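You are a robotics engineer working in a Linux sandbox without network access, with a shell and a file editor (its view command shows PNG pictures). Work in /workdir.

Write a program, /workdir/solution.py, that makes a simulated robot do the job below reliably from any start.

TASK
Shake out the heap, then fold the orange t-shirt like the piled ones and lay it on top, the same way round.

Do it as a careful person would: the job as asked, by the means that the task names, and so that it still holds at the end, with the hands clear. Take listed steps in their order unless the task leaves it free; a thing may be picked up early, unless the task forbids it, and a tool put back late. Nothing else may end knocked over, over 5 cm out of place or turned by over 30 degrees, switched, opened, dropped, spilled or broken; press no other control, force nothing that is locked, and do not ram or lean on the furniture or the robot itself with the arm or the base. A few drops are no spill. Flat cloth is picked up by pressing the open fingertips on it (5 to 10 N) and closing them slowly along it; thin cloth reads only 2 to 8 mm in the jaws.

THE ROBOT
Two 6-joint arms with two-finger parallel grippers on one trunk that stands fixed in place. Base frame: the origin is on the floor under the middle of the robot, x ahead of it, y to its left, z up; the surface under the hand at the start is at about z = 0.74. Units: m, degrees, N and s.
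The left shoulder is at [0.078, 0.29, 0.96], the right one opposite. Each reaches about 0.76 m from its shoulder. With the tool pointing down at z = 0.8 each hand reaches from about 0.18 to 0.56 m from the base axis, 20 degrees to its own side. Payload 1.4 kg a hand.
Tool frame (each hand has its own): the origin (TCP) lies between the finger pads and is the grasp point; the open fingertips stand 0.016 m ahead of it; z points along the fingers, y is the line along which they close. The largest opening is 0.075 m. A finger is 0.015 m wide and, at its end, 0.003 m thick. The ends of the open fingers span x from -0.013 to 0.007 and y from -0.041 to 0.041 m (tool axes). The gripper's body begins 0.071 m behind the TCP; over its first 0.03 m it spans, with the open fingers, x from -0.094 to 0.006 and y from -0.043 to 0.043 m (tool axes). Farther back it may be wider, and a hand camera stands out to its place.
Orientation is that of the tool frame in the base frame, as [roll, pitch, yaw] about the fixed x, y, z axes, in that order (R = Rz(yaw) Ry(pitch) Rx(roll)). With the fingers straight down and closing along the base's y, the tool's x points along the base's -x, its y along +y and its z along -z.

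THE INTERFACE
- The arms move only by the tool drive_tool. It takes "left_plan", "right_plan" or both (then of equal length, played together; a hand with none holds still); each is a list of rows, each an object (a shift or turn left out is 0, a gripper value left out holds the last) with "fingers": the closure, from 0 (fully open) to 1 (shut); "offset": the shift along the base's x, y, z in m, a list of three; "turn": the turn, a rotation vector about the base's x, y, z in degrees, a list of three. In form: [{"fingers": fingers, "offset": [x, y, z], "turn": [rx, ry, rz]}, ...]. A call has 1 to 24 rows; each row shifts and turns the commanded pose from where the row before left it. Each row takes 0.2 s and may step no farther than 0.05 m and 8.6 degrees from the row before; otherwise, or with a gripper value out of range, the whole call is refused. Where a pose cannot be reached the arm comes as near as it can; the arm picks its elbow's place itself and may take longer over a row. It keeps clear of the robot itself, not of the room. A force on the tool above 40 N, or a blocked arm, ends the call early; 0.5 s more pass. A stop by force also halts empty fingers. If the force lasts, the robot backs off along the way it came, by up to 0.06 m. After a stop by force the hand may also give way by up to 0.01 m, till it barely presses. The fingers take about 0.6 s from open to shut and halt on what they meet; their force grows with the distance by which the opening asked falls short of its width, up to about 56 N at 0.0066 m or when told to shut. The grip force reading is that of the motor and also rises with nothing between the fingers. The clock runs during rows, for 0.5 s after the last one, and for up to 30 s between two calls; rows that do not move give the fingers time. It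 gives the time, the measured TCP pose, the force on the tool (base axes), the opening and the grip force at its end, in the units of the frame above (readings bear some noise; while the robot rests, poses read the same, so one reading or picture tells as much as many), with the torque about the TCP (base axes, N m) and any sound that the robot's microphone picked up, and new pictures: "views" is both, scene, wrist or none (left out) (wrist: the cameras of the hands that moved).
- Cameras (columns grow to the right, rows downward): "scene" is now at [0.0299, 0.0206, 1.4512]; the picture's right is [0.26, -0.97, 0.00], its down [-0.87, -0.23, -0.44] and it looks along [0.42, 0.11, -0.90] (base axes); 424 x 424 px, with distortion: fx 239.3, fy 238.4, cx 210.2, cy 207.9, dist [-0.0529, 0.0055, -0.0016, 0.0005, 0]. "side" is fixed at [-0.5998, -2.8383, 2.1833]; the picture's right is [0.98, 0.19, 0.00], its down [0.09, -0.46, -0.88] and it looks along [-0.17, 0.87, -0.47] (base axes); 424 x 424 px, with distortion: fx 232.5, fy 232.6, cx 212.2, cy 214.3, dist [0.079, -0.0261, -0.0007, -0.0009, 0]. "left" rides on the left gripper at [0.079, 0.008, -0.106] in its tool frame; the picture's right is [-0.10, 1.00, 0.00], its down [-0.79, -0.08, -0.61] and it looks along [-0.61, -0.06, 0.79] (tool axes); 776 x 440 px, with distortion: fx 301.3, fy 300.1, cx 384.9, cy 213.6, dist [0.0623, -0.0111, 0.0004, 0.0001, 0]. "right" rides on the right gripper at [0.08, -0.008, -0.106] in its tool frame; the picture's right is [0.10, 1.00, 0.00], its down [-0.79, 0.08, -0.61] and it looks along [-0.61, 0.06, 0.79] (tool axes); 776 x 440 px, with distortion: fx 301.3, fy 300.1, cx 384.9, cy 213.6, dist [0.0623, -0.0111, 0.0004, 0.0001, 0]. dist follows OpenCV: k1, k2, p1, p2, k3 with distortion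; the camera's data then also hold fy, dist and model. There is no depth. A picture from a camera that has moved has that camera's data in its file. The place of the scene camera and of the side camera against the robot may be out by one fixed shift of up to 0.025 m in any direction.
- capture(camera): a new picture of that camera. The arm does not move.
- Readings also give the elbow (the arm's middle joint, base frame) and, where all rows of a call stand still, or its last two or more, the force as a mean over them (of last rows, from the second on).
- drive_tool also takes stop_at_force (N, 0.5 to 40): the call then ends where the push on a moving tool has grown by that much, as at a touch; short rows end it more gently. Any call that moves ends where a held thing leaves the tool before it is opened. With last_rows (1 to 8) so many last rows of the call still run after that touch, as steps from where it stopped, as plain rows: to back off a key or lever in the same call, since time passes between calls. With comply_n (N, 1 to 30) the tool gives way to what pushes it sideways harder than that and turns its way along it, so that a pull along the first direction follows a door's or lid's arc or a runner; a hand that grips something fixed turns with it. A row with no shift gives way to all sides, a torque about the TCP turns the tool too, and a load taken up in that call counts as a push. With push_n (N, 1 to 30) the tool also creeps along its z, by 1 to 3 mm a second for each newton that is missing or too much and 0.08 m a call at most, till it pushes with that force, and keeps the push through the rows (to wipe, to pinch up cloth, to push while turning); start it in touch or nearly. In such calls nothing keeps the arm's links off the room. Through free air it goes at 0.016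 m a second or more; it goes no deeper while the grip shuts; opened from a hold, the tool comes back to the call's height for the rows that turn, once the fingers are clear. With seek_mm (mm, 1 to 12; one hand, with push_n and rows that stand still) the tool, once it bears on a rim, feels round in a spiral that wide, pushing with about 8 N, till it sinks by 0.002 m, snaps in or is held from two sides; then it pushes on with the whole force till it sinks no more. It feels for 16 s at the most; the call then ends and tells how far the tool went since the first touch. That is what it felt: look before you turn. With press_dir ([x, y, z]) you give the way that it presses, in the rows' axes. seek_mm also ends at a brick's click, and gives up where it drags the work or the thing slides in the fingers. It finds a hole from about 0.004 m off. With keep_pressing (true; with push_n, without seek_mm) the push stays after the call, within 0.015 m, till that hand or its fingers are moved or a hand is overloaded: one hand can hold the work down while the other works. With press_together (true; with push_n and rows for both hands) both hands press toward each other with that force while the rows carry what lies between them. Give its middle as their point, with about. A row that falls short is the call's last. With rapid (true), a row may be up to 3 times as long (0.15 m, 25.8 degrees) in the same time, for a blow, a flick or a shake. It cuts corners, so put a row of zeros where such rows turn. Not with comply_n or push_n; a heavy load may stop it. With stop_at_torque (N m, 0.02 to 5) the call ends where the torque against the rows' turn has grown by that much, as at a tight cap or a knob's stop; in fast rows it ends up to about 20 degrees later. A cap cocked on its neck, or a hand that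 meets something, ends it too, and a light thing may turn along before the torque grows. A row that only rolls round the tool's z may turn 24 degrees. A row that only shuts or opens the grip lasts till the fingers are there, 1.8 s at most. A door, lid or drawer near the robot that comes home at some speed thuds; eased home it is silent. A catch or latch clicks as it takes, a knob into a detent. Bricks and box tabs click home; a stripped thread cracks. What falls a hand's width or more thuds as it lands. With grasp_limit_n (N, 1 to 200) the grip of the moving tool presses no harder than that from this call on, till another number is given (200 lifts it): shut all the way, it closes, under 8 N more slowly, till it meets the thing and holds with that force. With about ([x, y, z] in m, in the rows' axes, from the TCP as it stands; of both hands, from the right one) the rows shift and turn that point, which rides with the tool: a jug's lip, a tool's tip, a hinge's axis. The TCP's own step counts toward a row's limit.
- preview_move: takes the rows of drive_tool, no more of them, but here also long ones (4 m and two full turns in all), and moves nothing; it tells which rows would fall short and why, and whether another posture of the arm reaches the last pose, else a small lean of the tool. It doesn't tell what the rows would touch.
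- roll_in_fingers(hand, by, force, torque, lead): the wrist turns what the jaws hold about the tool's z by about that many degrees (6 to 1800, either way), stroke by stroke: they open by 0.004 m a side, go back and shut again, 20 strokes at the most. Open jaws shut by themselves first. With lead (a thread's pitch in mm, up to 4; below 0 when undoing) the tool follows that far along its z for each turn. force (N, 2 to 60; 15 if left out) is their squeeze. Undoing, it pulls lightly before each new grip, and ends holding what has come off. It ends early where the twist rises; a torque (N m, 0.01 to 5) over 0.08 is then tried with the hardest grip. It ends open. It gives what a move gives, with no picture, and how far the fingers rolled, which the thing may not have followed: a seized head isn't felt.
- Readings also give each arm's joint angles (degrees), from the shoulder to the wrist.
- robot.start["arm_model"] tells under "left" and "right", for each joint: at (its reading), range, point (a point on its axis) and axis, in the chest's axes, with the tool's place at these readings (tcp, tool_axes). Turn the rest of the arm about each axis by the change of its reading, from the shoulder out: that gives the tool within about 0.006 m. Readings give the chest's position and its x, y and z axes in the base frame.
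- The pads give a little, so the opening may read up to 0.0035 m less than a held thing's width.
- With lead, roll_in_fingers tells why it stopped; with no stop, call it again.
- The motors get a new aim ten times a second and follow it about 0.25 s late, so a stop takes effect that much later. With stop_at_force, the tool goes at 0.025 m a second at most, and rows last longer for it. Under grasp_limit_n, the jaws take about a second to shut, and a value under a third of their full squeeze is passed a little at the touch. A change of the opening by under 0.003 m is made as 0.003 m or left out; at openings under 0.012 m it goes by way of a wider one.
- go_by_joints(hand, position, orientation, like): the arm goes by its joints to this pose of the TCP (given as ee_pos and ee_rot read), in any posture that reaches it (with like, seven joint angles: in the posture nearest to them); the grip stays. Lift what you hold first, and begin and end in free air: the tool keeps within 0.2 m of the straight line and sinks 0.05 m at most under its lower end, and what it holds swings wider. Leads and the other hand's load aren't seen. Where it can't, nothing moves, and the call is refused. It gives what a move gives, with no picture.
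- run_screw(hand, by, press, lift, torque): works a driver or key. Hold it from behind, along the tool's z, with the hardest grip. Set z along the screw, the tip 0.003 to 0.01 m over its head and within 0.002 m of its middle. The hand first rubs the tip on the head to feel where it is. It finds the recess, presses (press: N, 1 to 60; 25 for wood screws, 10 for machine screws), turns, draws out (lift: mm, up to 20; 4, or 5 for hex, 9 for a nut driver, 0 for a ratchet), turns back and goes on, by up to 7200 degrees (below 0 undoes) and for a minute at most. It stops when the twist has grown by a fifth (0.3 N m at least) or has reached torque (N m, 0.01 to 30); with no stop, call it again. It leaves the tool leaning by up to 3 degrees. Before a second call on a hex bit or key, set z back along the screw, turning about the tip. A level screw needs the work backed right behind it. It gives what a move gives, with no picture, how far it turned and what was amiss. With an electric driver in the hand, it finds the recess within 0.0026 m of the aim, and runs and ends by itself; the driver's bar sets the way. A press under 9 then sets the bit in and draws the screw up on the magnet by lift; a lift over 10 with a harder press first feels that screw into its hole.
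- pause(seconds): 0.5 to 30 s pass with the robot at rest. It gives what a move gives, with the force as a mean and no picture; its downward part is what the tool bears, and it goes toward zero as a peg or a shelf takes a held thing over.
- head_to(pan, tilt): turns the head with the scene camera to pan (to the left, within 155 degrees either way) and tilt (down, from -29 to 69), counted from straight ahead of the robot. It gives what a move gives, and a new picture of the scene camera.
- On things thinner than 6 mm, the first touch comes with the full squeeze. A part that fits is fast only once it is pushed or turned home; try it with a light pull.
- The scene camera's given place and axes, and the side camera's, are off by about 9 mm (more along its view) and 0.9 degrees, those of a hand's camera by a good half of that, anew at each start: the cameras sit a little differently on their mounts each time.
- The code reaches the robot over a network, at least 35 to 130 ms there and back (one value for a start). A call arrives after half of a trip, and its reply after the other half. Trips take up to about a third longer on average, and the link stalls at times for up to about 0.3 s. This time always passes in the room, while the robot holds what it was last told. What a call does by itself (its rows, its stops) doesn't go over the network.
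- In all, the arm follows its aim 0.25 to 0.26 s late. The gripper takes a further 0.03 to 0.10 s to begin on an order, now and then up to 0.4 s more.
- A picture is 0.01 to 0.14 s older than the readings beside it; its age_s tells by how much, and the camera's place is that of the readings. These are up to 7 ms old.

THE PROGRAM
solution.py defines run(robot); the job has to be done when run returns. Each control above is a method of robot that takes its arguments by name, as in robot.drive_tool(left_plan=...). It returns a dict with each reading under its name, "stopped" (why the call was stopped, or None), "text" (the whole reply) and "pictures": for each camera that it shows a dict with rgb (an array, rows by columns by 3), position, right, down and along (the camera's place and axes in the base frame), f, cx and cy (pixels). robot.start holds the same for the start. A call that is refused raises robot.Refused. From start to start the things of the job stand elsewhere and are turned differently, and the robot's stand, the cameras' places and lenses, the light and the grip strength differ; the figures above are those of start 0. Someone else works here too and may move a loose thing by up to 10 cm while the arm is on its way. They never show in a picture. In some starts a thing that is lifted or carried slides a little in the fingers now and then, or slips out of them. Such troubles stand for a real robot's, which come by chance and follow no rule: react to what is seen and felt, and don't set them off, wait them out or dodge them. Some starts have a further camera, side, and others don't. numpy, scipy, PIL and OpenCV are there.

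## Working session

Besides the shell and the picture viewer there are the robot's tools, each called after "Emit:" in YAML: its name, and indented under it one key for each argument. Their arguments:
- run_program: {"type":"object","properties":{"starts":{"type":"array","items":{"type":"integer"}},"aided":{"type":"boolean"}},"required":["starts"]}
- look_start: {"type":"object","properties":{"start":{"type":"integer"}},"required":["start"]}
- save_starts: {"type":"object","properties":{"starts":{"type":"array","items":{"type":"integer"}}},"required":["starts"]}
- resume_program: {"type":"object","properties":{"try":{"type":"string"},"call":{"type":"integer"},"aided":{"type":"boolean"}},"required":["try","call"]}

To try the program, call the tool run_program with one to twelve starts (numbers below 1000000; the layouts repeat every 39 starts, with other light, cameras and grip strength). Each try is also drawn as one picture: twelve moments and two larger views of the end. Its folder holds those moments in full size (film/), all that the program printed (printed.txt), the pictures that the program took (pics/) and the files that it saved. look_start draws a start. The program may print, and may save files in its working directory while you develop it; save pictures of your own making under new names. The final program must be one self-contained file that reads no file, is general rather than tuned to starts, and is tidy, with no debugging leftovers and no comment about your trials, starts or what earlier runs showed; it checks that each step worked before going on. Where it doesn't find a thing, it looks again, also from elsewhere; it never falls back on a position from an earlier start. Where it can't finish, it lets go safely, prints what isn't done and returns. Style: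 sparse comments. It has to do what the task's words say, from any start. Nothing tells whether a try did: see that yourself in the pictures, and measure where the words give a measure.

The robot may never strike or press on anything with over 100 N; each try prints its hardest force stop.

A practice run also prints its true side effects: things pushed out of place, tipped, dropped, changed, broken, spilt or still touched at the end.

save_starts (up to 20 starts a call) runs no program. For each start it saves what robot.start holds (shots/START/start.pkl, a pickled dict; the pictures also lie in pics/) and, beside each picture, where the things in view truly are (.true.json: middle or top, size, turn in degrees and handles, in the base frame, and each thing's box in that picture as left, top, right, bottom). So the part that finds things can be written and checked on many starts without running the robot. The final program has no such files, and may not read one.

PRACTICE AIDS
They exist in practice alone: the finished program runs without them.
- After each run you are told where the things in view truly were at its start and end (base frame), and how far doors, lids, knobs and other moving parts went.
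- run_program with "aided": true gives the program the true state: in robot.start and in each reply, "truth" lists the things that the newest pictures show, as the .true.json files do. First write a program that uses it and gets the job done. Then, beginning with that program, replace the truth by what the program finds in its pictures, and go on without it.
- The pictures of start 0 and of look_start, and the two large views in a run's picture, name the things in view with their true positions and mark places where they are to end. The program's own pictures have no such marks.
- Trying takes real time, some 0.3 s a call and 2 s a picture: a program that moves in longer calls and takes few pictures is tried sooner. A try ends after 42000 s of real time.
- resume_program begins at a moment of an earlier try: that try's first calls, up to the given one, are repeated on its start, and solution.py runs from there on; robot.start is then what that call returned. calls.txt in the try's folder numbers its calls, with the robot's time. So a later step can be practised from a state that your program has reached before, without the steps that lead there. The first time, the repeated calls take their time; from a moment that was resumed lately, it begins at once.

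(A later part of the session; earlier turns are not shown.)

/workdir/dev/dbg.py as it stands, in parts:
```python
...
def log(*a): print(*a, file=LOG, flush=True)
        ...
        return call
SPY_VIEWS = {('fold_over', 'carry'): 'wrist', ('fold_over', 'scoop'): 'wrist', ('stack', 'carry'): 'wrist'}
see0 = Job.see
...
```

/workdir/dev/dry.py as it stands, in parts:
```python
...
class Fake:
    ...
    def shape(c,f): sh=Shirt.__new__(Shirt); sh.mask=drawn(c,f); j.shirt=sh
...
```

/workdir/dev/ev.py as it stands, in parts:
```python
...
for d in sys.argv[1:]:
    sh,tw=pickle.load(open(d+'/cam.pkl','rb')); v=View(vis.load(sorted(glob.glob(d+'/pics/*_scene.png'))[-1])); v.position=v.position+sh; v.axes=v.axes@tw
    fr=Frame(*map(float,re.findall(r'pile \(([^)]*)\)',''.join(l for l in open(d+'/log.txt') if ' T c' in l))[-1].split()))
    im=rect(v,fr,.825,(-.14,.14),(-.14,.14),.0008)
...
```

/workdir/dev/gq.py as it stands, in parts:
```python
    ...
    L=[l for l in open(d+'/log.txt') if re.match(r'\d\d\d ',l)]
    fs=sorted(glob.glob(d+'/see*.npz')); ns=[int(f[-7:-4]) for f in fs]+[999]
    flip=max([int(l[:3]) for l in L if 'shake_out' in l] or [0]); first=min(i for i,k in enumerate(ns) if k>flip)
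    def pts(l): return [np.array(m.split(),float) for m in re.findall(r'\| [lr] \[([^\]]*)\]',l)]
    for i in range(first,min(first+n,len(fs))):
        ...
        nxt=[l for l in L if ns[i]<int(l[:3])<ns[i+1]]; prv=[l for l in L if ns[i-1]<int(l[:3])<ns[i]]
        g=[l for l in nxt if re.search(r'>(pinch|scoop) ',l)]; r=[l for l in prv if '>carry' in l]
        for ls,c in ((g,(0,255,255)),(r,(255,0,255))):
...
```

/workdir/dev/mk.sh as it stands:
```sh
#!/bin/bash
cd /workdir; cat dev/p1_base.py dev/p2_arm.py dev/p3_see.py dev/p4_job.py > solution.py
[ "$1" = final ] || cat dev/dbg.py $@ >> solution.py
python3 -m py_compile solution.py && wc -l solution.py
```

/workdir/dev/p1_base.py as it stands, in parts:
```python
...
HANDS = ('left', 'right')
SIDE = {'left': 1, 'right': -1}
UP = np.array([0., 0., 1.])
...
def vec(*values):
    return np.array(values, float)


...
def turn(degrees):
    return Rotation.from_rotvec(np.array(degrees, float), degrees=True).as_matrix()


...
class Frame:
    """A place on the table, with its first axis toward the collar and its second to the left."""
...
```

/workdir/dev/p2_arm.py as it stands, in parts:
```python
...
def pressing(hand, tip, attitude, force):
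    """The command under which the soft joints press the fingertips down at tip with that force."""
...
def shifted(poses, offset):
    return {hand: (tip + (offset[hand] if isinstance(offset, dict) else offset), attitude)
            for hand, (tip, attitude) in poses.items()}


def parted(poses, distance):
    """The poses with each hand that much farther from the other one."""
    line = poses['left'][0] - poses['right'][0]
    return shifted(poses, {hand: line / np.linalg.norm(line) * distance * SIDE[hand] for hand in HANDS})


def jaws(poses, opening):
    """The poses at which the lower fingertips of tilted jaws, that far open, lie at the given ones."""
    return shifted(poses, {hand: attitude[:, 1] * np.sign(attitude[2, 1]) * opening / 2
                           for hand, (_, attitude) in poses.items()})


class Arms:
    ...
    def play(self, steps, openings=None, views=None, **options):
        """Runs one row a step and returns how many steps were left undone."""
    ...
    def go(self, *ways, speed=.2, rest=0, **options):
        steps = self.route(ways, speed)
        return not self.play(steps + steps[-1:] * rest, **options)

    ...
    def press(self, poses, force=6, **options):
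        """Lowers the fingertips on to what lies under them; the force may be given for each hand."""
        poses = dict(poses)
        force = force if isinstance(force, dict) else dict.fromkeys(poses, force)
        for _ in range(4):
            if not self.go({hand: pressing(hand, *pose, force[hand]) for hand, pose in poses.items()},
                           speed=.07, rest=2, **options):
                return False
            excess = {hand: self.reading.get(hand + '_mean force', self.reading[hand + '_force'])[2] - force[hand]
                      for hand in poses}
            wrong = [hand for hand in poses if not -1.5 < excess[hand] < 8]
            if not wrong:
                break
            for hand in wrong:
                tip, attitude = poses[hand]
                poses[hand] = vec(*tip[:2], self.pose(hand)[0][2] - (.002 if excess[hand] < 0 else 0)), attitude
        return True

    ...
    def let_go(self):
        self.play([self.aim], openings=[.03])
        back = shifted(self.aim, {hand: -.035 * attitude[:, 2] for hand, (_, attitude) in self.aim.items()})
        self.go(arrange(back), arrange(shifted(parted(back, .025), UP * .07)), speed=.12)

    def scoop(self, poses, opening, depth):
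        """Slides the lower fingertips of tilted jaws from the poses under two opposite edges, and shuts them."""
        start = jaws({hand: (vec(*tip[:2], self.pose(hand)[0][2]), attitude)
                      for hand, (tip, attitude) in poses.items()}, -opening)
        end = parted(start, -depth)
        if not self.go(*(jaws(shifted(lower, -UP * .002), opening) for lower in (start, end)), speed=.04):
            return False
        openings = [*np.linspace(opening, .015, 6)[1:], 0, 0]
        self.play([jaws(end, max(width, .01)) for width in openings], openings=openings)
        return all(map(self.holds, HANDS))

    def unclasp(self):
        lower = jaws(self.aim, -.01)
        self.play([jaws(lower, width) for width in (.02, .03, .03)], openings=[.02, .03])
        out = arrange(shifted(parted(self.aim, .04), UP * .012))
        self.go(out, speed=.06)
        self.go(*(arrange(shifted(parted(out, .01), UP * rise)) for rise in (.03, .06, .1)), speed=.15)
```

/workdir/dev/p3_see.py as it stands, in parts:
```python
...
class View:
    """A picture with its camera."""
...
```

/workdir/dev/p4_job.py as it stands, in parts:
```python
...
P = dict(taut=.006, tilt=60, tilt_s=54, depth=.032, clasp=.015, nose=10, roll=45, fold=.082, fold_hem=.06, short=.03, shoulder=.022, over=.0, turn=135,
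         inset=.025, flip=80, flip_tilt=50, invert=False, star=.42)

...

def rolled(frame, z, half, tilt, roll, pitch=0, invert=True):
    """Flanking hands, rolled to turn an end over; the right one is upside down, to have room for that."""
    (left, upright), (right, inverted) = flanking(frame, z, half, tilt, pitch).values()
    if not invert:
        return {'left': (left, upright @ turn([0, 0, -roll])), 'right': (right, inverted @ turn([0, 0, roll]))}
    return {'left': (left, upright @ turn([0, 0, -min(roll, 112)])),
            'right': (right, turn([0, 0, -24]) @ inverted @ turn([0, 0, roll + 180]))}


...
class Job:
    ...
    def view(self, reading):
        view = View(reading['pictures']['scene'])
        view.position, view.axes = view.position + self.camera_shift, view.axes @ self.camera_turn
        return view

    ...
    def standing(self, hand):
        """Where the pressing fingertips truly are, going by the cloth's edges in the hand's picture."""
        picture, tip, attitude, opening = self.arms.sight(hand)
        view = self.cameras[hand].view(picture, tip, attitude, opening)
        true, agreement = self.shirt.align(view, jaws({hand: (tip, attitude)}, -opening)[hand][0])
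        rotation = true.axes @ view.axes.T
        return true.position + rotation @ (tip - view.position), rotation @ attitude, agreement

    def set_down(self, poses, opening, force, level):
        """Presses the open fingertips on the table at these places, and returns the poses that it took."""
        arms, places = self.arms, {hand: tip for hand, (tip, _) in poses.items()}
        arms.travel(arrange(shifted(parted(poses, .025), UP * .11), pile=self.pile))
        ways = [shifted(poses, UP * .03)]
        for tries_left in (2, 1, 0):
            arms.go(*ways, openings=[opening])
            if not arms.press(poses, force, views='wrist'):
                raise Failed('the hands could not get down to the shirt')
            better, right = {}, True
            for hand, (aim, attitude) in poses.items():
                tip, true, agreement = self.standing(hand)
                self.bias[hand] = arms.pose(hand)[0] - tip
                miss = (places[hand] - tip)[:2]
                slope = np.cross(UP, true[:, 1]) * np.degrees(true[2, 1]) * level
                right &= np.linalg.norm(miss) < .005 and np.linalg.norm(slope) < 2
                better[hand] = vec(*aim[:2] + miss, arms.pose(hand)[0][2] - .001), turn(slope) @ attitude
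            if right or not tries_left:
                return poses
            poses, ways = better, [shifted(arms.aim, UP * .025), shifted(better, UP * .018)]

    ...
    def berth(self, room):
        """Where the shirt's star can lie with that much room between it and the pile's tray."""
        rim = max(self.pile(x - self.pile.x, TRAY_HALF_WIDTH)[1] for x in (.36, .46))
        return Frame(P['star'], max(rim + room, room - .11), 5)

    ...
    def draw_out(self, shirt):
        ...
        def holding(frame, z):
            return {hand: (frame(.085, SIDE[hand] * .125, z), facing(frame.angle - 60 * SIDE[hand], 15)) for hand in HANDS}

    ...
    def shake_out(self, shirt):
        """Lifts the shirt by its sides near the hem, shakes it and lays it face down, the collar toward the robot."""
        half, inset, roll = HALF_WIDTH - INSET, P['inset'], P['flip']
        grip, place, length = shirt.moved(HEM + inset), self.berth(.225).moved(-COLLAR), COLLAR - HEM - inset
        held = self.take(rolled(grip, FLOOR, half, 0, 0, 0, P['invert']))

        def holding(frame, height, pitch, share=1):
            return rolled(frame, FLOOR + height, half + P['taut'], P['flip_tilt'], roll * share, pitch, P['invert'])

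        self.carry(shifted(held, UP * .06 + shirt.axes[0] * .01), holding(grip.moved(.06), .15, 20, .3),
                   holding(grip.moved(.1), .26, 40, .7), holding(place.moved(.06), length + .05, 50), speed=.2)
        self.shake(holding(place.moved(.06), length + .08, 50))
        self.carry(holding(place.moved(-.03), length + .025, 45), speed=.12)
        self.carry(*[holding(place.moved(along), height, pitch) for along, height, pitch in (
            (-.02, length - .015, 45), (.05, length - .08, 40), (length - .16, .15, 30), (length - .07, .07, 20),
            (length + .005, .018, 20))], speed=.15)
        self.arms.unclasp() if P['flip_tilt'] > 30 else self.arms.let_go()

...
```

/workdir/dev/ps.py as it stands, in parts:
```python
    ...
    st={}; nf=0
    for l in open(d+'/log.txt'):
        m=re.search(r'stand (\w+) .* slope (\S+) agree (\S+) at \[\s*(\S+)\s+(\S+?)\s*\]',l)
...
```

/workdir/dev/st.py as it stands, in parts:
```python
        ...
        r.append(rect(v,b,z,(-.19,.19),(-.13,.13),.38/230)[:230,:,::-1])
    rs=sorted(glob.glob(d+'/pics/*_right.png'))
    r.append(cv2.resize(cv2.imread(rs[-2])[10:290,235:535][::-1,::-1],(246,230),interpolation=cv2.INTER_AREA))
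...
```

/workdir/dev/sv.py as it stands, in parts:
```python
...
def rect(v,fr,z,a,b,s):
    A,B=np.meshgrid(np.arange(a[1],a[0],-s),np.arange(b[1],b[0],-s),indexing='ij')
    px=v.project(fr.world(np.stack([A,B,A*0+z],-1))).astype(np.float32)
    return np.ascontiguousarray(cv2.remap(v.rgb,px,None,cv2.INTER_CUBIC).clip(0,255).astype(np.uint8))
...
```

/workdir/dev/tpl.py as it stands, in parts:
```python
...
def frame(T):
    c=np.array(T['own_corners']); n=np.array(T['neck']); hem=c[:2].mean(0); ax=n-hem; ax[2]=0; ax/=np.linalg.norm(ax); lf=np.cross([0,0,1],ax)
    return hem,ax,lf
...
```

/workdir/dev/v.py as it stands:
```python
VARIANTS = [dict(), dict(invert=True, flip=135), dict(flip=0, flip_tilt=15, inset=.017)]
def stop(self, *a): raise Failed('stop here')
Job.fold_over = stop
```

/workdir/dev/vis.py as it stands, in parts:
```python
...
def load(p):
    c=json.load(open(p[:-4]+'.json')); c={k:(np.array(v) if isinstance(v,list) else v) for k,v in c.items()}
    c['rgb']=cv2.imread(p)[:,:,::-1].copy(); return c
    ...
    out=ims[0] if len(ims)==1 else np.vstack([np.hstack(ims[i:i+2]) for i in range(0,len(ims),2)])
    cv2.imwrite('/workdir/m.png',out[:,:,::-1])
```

```bash
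cd /workdir; python3 - <<'E'
p='/workdir/dev/p2_arm.py'; s=open(p).read()
s=s.replace('''            if not self.go({hand: pressing(hand, *pose, force[hand]) for hand, pose in poses.items()},
                           speed=.07, rest=2, **options):
                return False
''','''            self.go({hand: pressing(hand, *pose, force[hand]) for hand, pose in poses.items()},
                    speed=.07, rest=2, **options)
            if self.reading['stopped']:
                return False
''')
s=s.replace('''        if not self.go(*(jaws(shifted(lower, -UP * .002), opening) for lower in (start, end)), speed=.04):
            return False
''','''        self.play([jaws(start, opening)])
        for rise in (-.002, .001, .004):
            if self.go(jaws(shifted(end, UP * rise), opening), speed=.025, stop_at_force=18):
                break
            self.go(shifted(parted(self.aim, .004), UP * .004))
        else:
            return False
''')
open(p,'w').write(s)
p='/workdir/dev/p4_job.py'; s=open(p).read()
s=s.replace("flip=80, flip_tilt=50, invert=False, star=.42)","flip=135, flip_tilt=50, star=.42, end=-.005)")
s=s.replace("def rolled(frame, z, half, tilt, roll, pitch=0, invert=True):","def rolled(frame, z, half, tilt, roll, pitch=0):")
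s=s.replace('''    if not invert:
        return {'left': (left, upright @ turn([0, 0, -roll])), 'right': (right, inverted @ turn([0, 0, roll]))}
''','')
s=s.replace("0, 0, 0, P['invert'])","0, 0)").replace(", pitch, P['invert'])",", pitch)")
s=s.replace("(length + .005, .018, 20))], speed=.15)\n        self.arms.unclasp() if P['flip_tilt'] > 30 else self.arms.let_go()","(length + P['end'], .018, 20))], speed=.15)\n        self.arms.unclasp()")
s=s.replace("frame(.085, SIDE[hand] * .125, z)","frame(.07, SIDE[hand] * .11, z)")
s=s.replace("max(rim + room, room - .11)","max(rim + room, room - .13)")
s=s.replace('''        rotation = true.axes @ view.axes.T
        return true.position + rotation @ (tip - view.position), rotation @ attitude, agreement
''','''        rotation = true.axes @ view.axes.T
        seen = true.position + rotation @ (tip - view.position)
        if agreement < .8 or np.linalg.norm(seen - tip) > .032:
            return vec(*(tip - self.bias[hand])[:2], tip[2]), attitude, agreement
        return seen, rotation @ attitude, agreement
''')
s=s.replace("        ways = [shifted(poses, UP * .03)]\n","        ways, self.bias = [shifted(poses, UP * .03)], dict.fromkeys(HANDS, np.zeros(3))\n")
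open(p,'w').write(s)
p='/workdir/dev/dbg.py'; s=open(p).read()
s=s.replace("SPY_VIEWS = {","SPY_VIEWS = {('fold_side', 'carry'): 'both', ")
open(p,'w').write(s)
E
echo "VARIANTS = [dict()]" > dev/v.py; python3 dev/dry.py 1 2 3 4 5 6 7 9; dev/mk.sh dev/v.py
```

```text
1 t 128 {'fold_side:822>carry': {'gap': 19}}
2 t 127 {'fold_side:822>carry': {'gap': 19}}
3 t 145 {'fold_side:822>carry': {'gap': 19}}
4 t 145 {'park:269>travel': {'slackl': -2}, 'fold_side:822>carry': {'gap': 19}}
5 t 146 {'fold_side:822>carry': {'gap': 19}}
6 t 144 {'fold_side:822>carry': {'gap': 19}}
7 t 145 {'fold_side:822>carry': {'gap': 19}}
9 t 146 {'fold_side:822>carry': {'gap': 19}}
971 solution.py
```

Emit:
run_program:
  starts: [1,2,3,4,5,6,7,9,10]
  aided: true

```text
start 1: the program ran to its end; ended at 197 s after 84 calls; force stops 0; side effects: none; picture: runs/040_start1/film.png
truly, at the start (base frame, m): orange baby t-shirt middle [0.498, 0.038, 0.742], its own corners (two of the hem, then the upper outer ends) [[0.31, 0.165, 0.742], [0.321, -0.104, 0.744], [0.594, -0.167, 0.743], [0.576, 0.251, 0.743]], the middle of its top edge [0.658, 0.045, 0.742], 100% lying open; folded teal t-shirt middle [0.431, -0.394, 0.794], turned -63.0 degrees; folded blue t-shirt middle [0.433, -0.39, 0.774], turned -63.0 degrees; folded cream t-shirt middle [0.432, -0.393, 0.754], turned -64.0 degrees; clothes tray middle [0.432, -0.393, 0.746], turned -63.0 degrees
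truly, at the end (base frame, m): orange baby t-shirt middle [0.444, -0.347, 0.789], its own corners (two of the hem, then the upper outer ends) [[0.483, -0.227, 0.774], [0.583, -0.352, 0.75], [0.516, -0.47, 0.753], [0.423, -0.288, 0.78]], the middle of its top edge [0.463, -0.308, 0.811], 40% lying open; folded teal t-shirt middle [0.433, -0.399, 0.794], turned -63.0 degrees; folded blue t-shirt middle [0.434, -0.395, 0.774], turned -63.0 degrees; folded cream t-shirt middle [0.433, -0.398, 0.754], turned -64.0 degrees; clothes tray middle [0.432, -0.393, 0.746], turned -63.0 degrees
END c [33. 41.] top 0.827 neck [68. 67.]

start 2: the program ran to its end; ended at 191 s after 89 calls; force stops 0; side effects: none; picture: runs/040_start2/film.png
truly, at the start (base frame, m): orange baby t-shirt middle [0.505, 0.198, 0.742], its own corners (two of the hem, then the upper outer ends) [[0.307, 0.31, 0.742], [0.341, 0.043, 0.744], [0.617, 0.002, 0.743], [0.566, 0.417, 0.743]], the middle of its top edge [0.664, 0.218, 0.742], 100% lying open; folded teal t-shirt middle [0.42, -0.262, 0.794], turned -70.0 degrees; folded blue t-shirt middle [0.422, -0.254, 0.774], turned -70.0 degrees; folded cream t-shirt middle [0.421, -0.258, 0.754], turned -71.0 degrees; clothes tray middle [0.42, -0.261, 0.746], turned -71.0 degrees
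truly, at the end (base frame, m): orange baby t-shirt middle [0.43, -0.214, 0.807], its own corners (two of the hem, then the upper outer ends) [[0.436, -0.184, 0.841], [0.51, -0.158, 0.765], [0.506, -0.339, 0.759], [0.377, -0.148, 0.829]], the middle of its top edge [0.434, -0.263, 0.823], 29% lying open; folded teal t-shirt middle [0.42, -0.262, 0.794], turned -70.0 degrees; folded blue t-shirt middle [0.422, -0.254, 0.774], turned -70.0 degrees
!! 64 fold_over>clasp>scoop ["stopped in row 7 (left hand): the force on the tool changed by as much as was asked; the commanded pose now lies on the row's line, as far along as the tool g
END c [26. 42.] top 0.861 neck [13. -6.]

start 3: the program ran to its end; ended at 25 s after 12 calls; force stops 0; side effects: baby tee is still touched; picture: runs/040_start3/film.png
truly, at the start (base frame, m): orange baby t-shirt middle [0.411, 0.136, 0.742], its own corners (two of the hem, then the upper outer ends) [[0.251, 0.295, 0.742], [0.212, 0.029, 0.744], [0.468, -0.084, 0.743], [0.528, 0.33, 0.743]], the middle of its top edge [0.571, 0.112, 0.742], 100% lying open; folded teal t-shirt middle [0.327, -0.293, 0.794], turned -93.0 degrees; folded blue t-shirt middle [0.33, -0.294, 0.774], turned -92.0 degrees; folded cream t-shirt middle [0.327, -0.298, 0.754], turned -93.0 degrees; clothes tray middle [0.328, -0.293, 0.746], turned -93.0 degrees
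truly, at the end (base frame, m): orange baby t-shirt middle [0.425, 0.135, 0.742], its own corners (two of the hem, then the upper outer ends) [[0.268, 0.295, 0.742], [0.228, 0.03, 0.744], [0.472, -0.081, 0.741], [0.547, 0.327, 0.742]], the middle of its top edge [0.574, 0.107, 0.742], 100% lying open; cog board middle [0.545, 0.065, 0.499], turned 90.0 degrees; small cog tray middle [0.545, 0.37, 0.476], turned 90.0 degrees; folded blue t-shirt middle [0.33, -0.294, 0.774], turned -92.0 degrees; clothes tray middle [0.328, -0.293, 0.746], turned -93.0 degrees; folded cream t-shirt middle [0.327, -0.298, 0.754], turned -93.0 degrees; folded teal t-shirt middle [0.327, -0.293, 0.794], turned -93.0 degrees; birch play board middle [0.545, 0.07, 0.374], turned 90.0 degrees
FAILED the fingers got no hold of the shirt

start 4: the program ran to its end; ended at 26 s after 12 calls; force stops 0; side effects: baby tee is still touched; picture: runs/040_start4/film.png
truly, at the start (base frame, m): orange baby t-shirt middle [0.443, 0.145, 0.742], its own corners (two of the hem, then the upper outer ends) [[0.223, 0.199, 0.742], [0.327, -0.049, 0.744], [0.604, -0.015, 0.743], [0.444, 0.371, 0.743]], the middle of its top edge [0.592, 0.206, 0.742], 100% lying open; folded teal t-shirt middle [0.42, -0.256, 0.794], turned -77.0 degrees; folded blue t-shirt middle [0.424, -0.249, 0.774], turned -77.0 degrees; folded cream t-shirt middle [0.422, -0.252, 0.754], turned -78.0 degrees; clothes tray middle [0.421, -0.255, 0.746], turned -77.0 degrees
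truly, at the end (base frame, m): orange baby t-shirt middle [0.46, 0.15, 0.743], its own corners (two of the hem, then the upper outer ends) [[0.243, 0.2, 0.742], [0.352, -0.044, 0.744], [0.621, -0.004, 0.743], [0.459, 0.367, 0.745]], the middle of its top edge [0.595, 0.215, 0.742], 99% lying open; folded blue t-shirt middle [0.424, -0.249, 0.774], turned -77.0 degrees; clothes tray middle [0.421, -0.255, 0.746], turned -77.0 degrees; folded cream t-shirt middle [0.422, -0.252, 0.754], turned -78.0 degrees; folded teal t-shirt middle [0.42, -0.256, 0.794], turned -77.0 degrees; birch play board middle [0.545, 0.07, 0.374], turned 90.0 degrees
FAILED the fingers got no hold of the shirt

start 5: the program ran to its end; ended at 205 s after 93 calls; force stops 0; side effects: none; picture: runs/040_start5/film.png
truly, at the start (base frame, m): orange baby t-shirt middle [0.421, 0.04, 0.742], its own corners (two of the hem, then the upper outer ends) [[0.236, 0.171, 0.742], [0.241, -0.098, 0.744], [0.512, -0.167, 0.743], [0.504, 0.251, 0.743]], the middle of its top edge [0.581, 0.043, 0.742], 100% lying open; folded teal t-shirt middle [0.394, -0.364, 0.794], turned -112.0 degrees; folded blue t-shirt middle [0.396, -0.371, 0.774], turned -112.0 degrees; folded cream t-shirt middle [0.392, -0.372, 0.754], turned -113.0 degrees; clothes tray middle [0.395, -0.363, 0.746], turned -112.0 degrees
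truly, at the end (base frame, m): orange baby t-shirt middle [0.395, -0.368, 0.821], its own corners (two of the hem, then the upper outer ends) [[0.48, -0.359, 0.809], [0.436, -0.395, 0.812], [0.391, -0.431, 0.812], [0.41, -0.303, 0.817]], the middle of its top edge [0.479, -0.372, 0.81], 28% lying open; folded teal t-shirt middle [0.394, -0.364, 0.794], turned -112.0 degrees; folded blue t-shirt middle [0.396, -0.371, 0.774], turned -112.0 degrees; folded cream t-shirt middle [0.392, -0.372, 0.754], turned -113.0 degrees; clothes tray middle [0.395, -0.363, 0.746], turned -112.0 degrees
END c [ 2. -3.] top 0.845 neck [82. 24.]

start 6: the program ran to its end; ended at 201 s after 91 calls; force stops 0; side effects: none; picture: runs/040_start6/film.png
truly, at the start (base frame, m): orange baby t-shirt middle [0.439, 0.16, 0.742], its own corners (two of the hem, then the upper outer ends) [[0.285, 0.325, 0.742], [0.236, 0.06, 0.744], [0.488, -0.062, 0.743], [0.563, 0.349, 0.743]], the middle of its top edge [0.598, 0.131, 0.742], 100% lying open; folded teal t-shirt middle [0.344, -0.264, 0.794], turned -90.0 degrees; folded blue t-shirt middle [0.348, -0.263, 0.774], turned -90.0 degrees; folded cream t-shirt middle [0.344, -0.267, 0.754], turned -91.0 degrees; clothes tray middle [0.345, -0.263, 0.746], turned -90.0 degrees
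truly, at the end (base frame, m): orange baby t-shirt middle [0.359, -0.259, 0.818], its own corners (two of the hem, then the upper outer ends) [[0.444, -0.206, 0.766], [0.406, -0.303, 0.809], [0.398, -0.295, 0.819], [0.38, -0.165, 0.813]], the middle of its top edge [0.436, -0.237, 0.81], 30% lying open; folded teal t-shirt middle [0.344, -0.264, 0.794], turned -90.0 degrees; folded blue t-shirt middle [0.348, -0.263, 0.774], turned -90.0 degrees; folded cream t-shirt middle [0.344, -0.267, 0.754], turned -91.0 degrees; clothes tray middle [0.345, -0.263, 0.746], turned -90.0 degrees
!! 66 fold_over>clasp>scoop ["stopped in row 5 (right hand): the force on the tool changed by as much as was asked; the commanded pose now lies on the row's line, as far along as the tool 
END c [15.  5.] top 0.844 neck [92. 27.]

start 7: the program ran to its end; ended at 219 s after 97 calls; force stops 0; side effects: none; picture: runs/040_start7/film.png
truly, at the start (base frame, m): orange baby t-shirt middle [0.445, 0.087, 0.742], its own corners (two of the hem, then the upper outer ends) [[0.227, 0.146, 0.742], [0.325, -0.104, 0.744], [0.603, -0.075, 0.743], [0.45, 0.314, 0.743]], the middle of its top edge [0.595, 0.147, 0.742], 100% lying open; folded teal t-shirt middle [0.385, -0.342, 0.794], turned -74.0 degrees; folded blue t-shirt middle [0.389, -0.335, 0.774], turned -74.0 degrees; folded cream t-shirt middle [0.387, -0.338, 0.754], turned -75.0 degrees; clothes tray middle [0.386, -0.341, 0.746], turned -74.0 degrees
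truly, at the end (base frame, m): orange baby t-shirt middle [0.385, -0.342, 0.821], its own corners (two of the hem, then the upper outer ends) [[0.486, -0.312, 0.782], [0.438, -0.355, 0.826], [0.426, -0.417, 0.816], [0.382, -0.271, 0.809]], the middle of its top edge [0.446, -0.296, 0.817], 27% lying open; folded teal t-shirt middle [0.385, -0.342, 0.794], turned -74.0 degrees; folded blue t-shirt middle [0.389, -0.335, 0.774], turned -74.0 degrees; folded cream t-shirt middle [0.387, -0.338, 0.754], turned -75.0 degrees; clothes tray middle [0.386, -0.341, 0.746], turned -74.0 degrees
!! 70 fold_over>clasp>scoop ["stopped in row 6 (right hand): the force on the tool changed by as much as was asked; the commanded pose now lies on the row's line, as far along as the tool 
END c [0. 0.] top 0.847 neck [71. 27.]

start 9: the program ran to its end; ended at 143 s after 59 calls; force stops 1, the hardest at 55 N; side effects: none; picture: runs/040_start9/film.png
truly, at the start (base frame, m): orange baby t-shirt middle [0.414, 0.087, 0.742], its own corners (two of the hem, then the upper outer ends) [[0.194, 0.138, 0.742], [0.301, -0.109, 0.744], [0.578, -0.07, 0.743], [0.412, 0.313, 0.743]], the middle of its top edge [0.562, 0.151, 0.742], 100% lying open; folded teal t-shirt middle [0.389, -0.307, 0.794], turned -104.0 degrees; folded blue t-shirt middle [0.391, -0.315, 0.774], turned -103.0 degrees; folded cream t-shirt middle [0.388, -0.317, 0.754], turned -105.0 degrees; clothes tray middle [0.39, -0.306, 0.746], turned -104.0 degrees
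truly, at the end (base frame, m): orange baby t-shirt middle [0.447, 0.034, 0.749], its own corners (two of the hem, then the upper outer ends) [[0.616, 0.048, 0.754], [0.618, 0.035, 0.754], [0.371, -0.021, 0.75], [0.351, 0.083, 0.75]], the middle of its top edge [0.289, 0.028, 0.742], 45% lying open; folded blue t-shirt middle [0.391, -0.315, 0.774], turned -103.0 degrees; folded cream t-shirt middle [0.388, -0.317, 0.754], turned -105.0 degrees; clothes tray middle [0.39, -0.306, 0.746], turned -104.0 degrees; folded teal t-shirt middle [0.389, -0.307, 0.794], turned -104.0 degrees; cake tray middle [0.495, -0.325, 0.576], turned -90.0 degrees; small cog tray middle [0.495, 0.32, 0.476], turned 90.0 degrees; birch play board middle [0.495, 0.02, 0.374], turned 90.0 degrees
!! 59 fold_over>clasp>set_down>set_down>press ['stopped in row 5 (right hand): the force on the tool passed its limit at 55 N (the readings are from after the stop); the commanded pose is now the measured o
FAILED the hands could not get down to the shirt

start 10: the program ran to its end; ended at 212 s after 94 calls; force stops 0; side effects: none; picture: runs/040_start10/film.png
truly, at the start (base frame, m): orange baby t-shirt middle [0.402, 0.195, 0.742], its own corners (two of the hem, then the upper outer ends) [[0.199, 0.295, 0.742], [0.248, 0.03, 0.744], [0.526, 0.005, 0.743], [0.451, 0.416, 0.743]], the middle of its top edge [0.561, 0.224, 0.742], 100% lying open; folded teal t-shirt middle [0.368, -0.249, 0.794], turned -89.0 degrees; folded blue t-shirt middle [0.373, -0.247, 0.774], turned -89.0 degrees; folded cream t-shirt middle [0.369, -0.251, 0.754], turned -90.0 degrees; clothes tray middle [0.369, -0.248, 0.746], turned -89.0 degrees
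truly, at the end (base frame, m): orange baby t-shirt middle [0.363, -0.251, 0.822], its own corners (two of the hem, then the upper outer ends) [[0.461, -0.233, 0.805], [0.415, -0.269, 0.81], [0.401, -0.331, 0.816], [0.372, -0.177, 0.805]], the middle of its top edge [0.425, -0.205, 0.809], 27% lying open; folded teal t-shirt middle [0.367, -0.25, 0.794], turned -89.0 degrees; folded blue t-shirt middle [0.373, -0.247, 0.774], turned -89.0 degrees; folded cream t-shirt middle [0.369, -0.251, 0.754], turned -90.0 degrees; clothes tray middle [0.369, -0.249, 0.746], turned -89.0 degrees
!! 67 fold_over>clasp>scoop ["stopped in row 4 (right hand): the force on the tool changed by as much as was asked; the commanded pose now lies on the row's line, as far along as the tool 
END c [-4. -1.] top 0.855 neck [59. 44.]
```

```bash
cd /workdir; cat > dev/ga.py <<'E'
# ga.py dirs : one row a run: after flip, folds, packet, end (pile frame)
import sys,glob,re,pickle,os
sys.path.insert(0,'/workdir/dev'); from sv import *
import vis
rows=[]
for d in sys.argv[1:]:
    L=[l for l in open(d+'/log.txt') if re.match(r'\d\d\d ',l)]
    fs=sorted(glob.glob(d+'/see*.npz')); ns=[int(f[-7:-4]) for f in fs]+[999]
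    def pts(l): return [np.array(m.split(),float) for m in re.findall(r'\| [lr] \[([^\]]*)\]',l)]
    ims=[]
    def after(key,k=-1):
        c=[int(l[:3]) for i,l in enumerate(L) if key in l and (i+1==len(L) or key not in L[i+1])]
        if not c or k>=len(c): return None
        i=[i for i,n in enumerate(ns[:-1]) if n>c[k]]
        return i[0] if i else None
    for i,yr in ((after('shake_out'),(-.12,.36)),(after('fold_side',0),(-.08,.32)),(after('fold_side',1),(-.06,.22)),(after('fold_over'),(-.07,.23))):
        s=.002; xr=(.25,.71)
        if i is None: ims.append(ims[0][:,:int(round((yr[1]-yr[0])/s))]*0 if ims else np.zeros((230,240,3),np.uint8)); continue
        im=rect(load(fs[i]),Frame(0,0,0),.746,xr,yr,s)[:230,:int(round((yr[1]-yr[0])/s))].copy()
        nxt=[l for l in L if ns[i]<int(l[:3])<ns[i+1]]; prv=[l for l in L if (ns[i-1] if i else 0)<int(l[:3])<ns[i]]
        g=[l for l in nxt if re.search(r'>(pinch|scoop) ',l)]; r=[l for l in prv if '>carry' in l]
        for ls,c in ((g,(0,255,255)),(r,(255,0,255))):
            for p in (pts(ls[-1]) if ls else []): cv2.drawMarker(im,(int((yr[1]-p[1])/s),int((xr[1]-p[0])/s)),c,0,7,1)
        ims.append(im)
    im=np.zeros((230,230,3),np.uint8); cu=im.copy()
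    if os.path.exists(d+'/cam.pkl'):
        sh,tw=pickle.load(open(d+'/cam.pkl','rb')); v=View(vis.load(sorted(glob.glob(d+'/pics/*_scene.png'))[-1])); v.position=v.position+sh; v.axes=v.axes@tw
        fr=Frame(*map(float,re.findall(r'pile \(([^)]*)\)',''.join(l for l in open(d+'/log.txt') if ' T c' in l))[-1].split()))
        s=.28/230; im=rect(v,fr,.82,(-.14,.14),(-.14,.14),s)[:230,:230].copy()
        for e,c in ((0,(0,255,255)),(.025,(255,0,255))):
            cv2.rectangle(im,(int((.14-.0815-e)/s),int((.14-.089-e)/s)),(int((.14+.0815+e)/s),int((.14+.089+e)/s)),c,1)
        cu=cv2.resize(cv2.imread(sorted(glob.glob(d+'/pics/*_right.png'))[-2])[0:290,243:533][::-1,::-1,::-1],(230,230),interpolation=cv2.INTER_AREA)
    r=np.ascontiguousarray(np.hstack(ims+[im,cu])); cv2.putText(r,d.split('start')[-1],(2,12),0,.45,(255,255,0),1); rows.append(r)
cv2.imwrite('/workdir/m.png',np.vstack(rows)[:,:,::-1])
E
python3 dev/ga.py runs/040_start{1,2,5,6,7,9,10}; for s in 3 4 9; do grep -v ' T c' runs/040_start$s/log.txt | tail -n 5 | cut -c1-200; done
```

```text
010 draw_out>take>set_down>set_down t=20/79 | l [0.532 0.228 0.749] e[-5  2 -9] F[-1  0 -1] g0.0402 | r [0.5   0.011 0.746] e[ -5  -1 -13] F[ 3  3 -2] g0.0402
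011 draw_out>take>set_down>set_down>press t=22/105 | l [0.531 0.228 0.741] e[12  0 23] F[-2  0  7] g0.0402 | r [0.499 0.01  0.743] e[10 10 29] F[-3 -1  7] g0.0398
       stand left off [-1. 10.  2.] rot(tool) [ 2.9  0.8 -3.1] slope -0.8 agree 1.00 at [0.53  0.239] cpu 0.1
       stand right off [ 0. 11. -2.] rot(tool) [ 1.9 -1.  -0.7] slope 1.6 agree 1.00 at [0.499 0.021] cpu 0.1
012 draw_out>take>pinch          t=25/140 | l [0.529 0.227 0.738] e[10 -2 20] F[-2  0  6] g0.0000 | r [0.503 0.01  0.743] e[14 11 29] F[-5 -3  6] g0.0043
010 draw_out>take>set_down>set_down t=21/97 | l [0.506 0.28  0.752] e[-6  0 -9] F[-2  0 -2] g0.0400 | r [0.579 0.082 0.749] e[ -1  -1 -13] F[ 4  1 -3] g0.0400
011 draw_out>take>set_down>set_down>press t=23/125 | l [0.506 0.279 0.743] e[11 -1 19] F[-1  0  7] g0.0400 | r [0.58  0.082 0.745] e[26 18 51] F[-3 -2  7] g0.0400
       stand left off [-9.  1. -1.] rot(tool) [ 0.6  2.4 -0.9] slope 1.0 agree 1.00 at [0.497 0.28 ] cpu 0.1
       stand right off [0. 0. 0.] rot(tool) [0. 0. 0.] slope -0.1 agree 0.57 at [0.58  0.082] cpu 0.1
012 draw_out>take>pinch          t=26/166 | l [0.507 0.276 0.743] e[12 -3 19] F[-2  0  7] g0.0030 | r [0.579 0.086 0.743] e[24 22 49] F[-4 -3  7] g0.0000
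056 fold_over>clasp>set_down>set_down>travel t=140/786 | l [0.345 0.12  0.872] e[1 0 0] F[-3  0  0] g0.0304 | r [ 0.386 -0.094  0.868] e[ 2 -3 -2] F[1 0 0] g0.0297
057 fold_over>clasp>set_down>set_down>travel t=141/786 | l [0.337 0.105 0.872] e[3 0 0] F[-1  0  2] g0.0304 | r [ 0.366 -0.072  0.87 ] e[ 1 -4 -2] F[ 4  2 -1] g0.0297
058 fold_over>clasp>set_down>set_down t=142/787 | l [0.342 0.078 0.794] e[ 3 -2  2] F[0 1 2] g0.0504 | r [ 0.363 -0.048  0.794] e[ 2 -4  1] F[-1 -2  3] g0.0497
059 fold_over>clasp>set_down>set_down>press t=143/790 | l [0.337 0.082 0.765] e[ 1 -3 12] F[ 0 -1 -1] g0.0504 | r [ 0.358 -0.051  0.785] e[ 7  1 38] F[ 0 -2  1] g0.0497
   !! ['stopped in row 5 (right hand): the force on the tool passed its limit at 55 N (the readings are from after the stop); the commanded pose is now the measured one']
```

View /workdir/m.png

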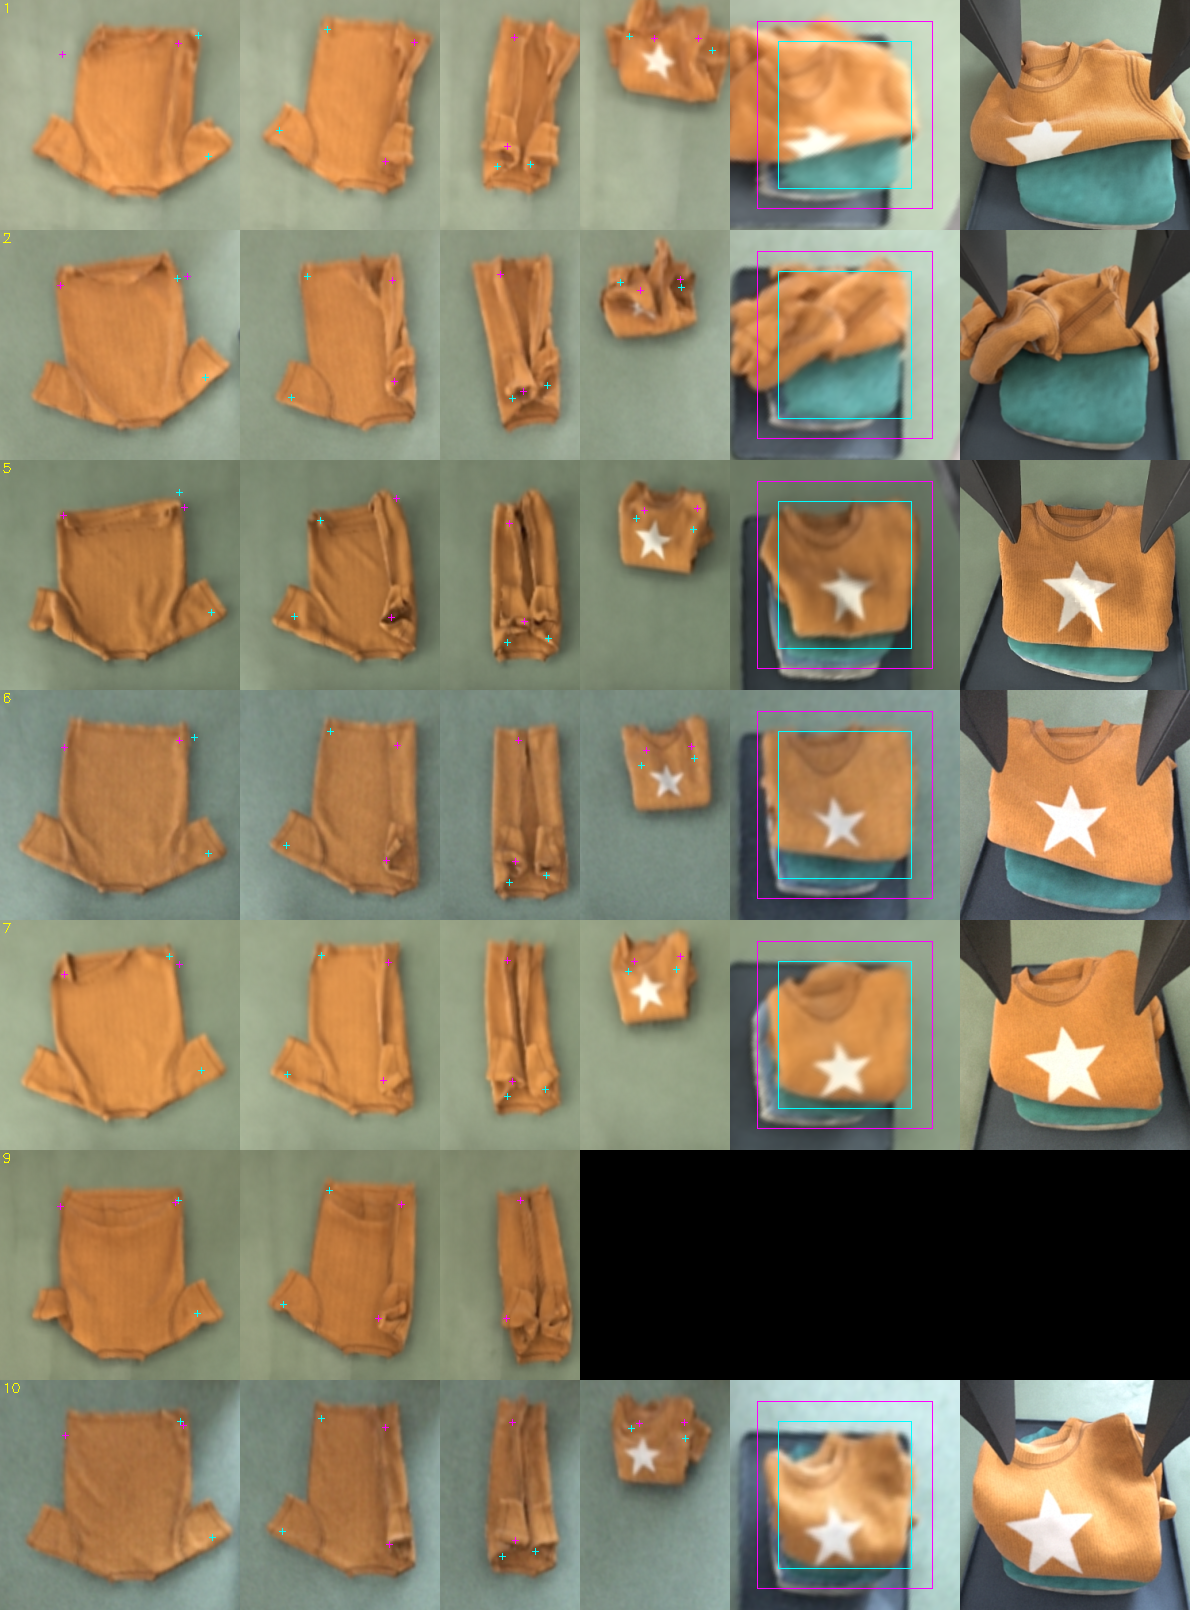

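```bash
cd /workdir; tail -n 3 runs/040_start9/calls.txt | cut -c1-600; ls runs/040_start9/film runs/040_start9/pics | tail -n 32 | tr '\n' ' '; python3 - <<'E'
import cv2,numpy as np,glob,re
ims=[]
f=sorted(glob.glob('runs/040_start9/film/*'))[-1]; im=cv2.imread(f); print(im.shape); 
row=[]
for s in (6,10,1):
    d=f'runs/040_start{s}'
    ns=[l[:3] for l in open(d+'/log.txt') if 'fold_side>carry' in l]
    sc=sorted(glob.glob(d+'/pics/*_scene.png')); print(ns,[x[-13:-10] for x in sc])
    for x in sc:
        if glob.glob(x.replace('scene','right')) and int(x[-13:-10])>3: row.append(cv2.resize(cv2.imread(x)[40:280,40:300],(390,360),interpolation=cv2.INTER_CUBIC))
row=row[:6]
top=np.vstack([np.hstack(row[:3]),np.hstack(row[3:6])])
im=cv2.resize(im,(int(im.shape[1]*720/im.shape[0]),720))
cv2.imwrite('m.png',np.hstack([top,im]))
E
```

```text
57 140.7 s drive_tool
58 141.9 s drive_tool
59 143.4 s drive_tool
050_left.json 050_left.png 050_right.json 050_right.png 050_scene.json 050_scene.png 055_scene.json 055_scene.png 059_left.json 059_left.png 059_right.json 059_right.png 061_left.json 061_left.png 061_right.json 061_right.png 064_left.json 064_left.png 064_right.json 064_right.png 067_left.json 067_left.png 067_right.json 067_right.png 067_scene.json 067_scene.png 072_scene.json 072_scene.png 077_left.json 077_left.png 077_right.json 077_right.png (400, 640, 3)
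['039', '048'] ['000', '002', '019', '039', '051', '056', '063', '068', '096', '115']
['040', '049'] ['000', '002', '021', '045', '051', '056', '063', '068', '096', '118']
['028', '042'] ['000', '002', '025', '037', '042', '056', '061', '086', '108']
```

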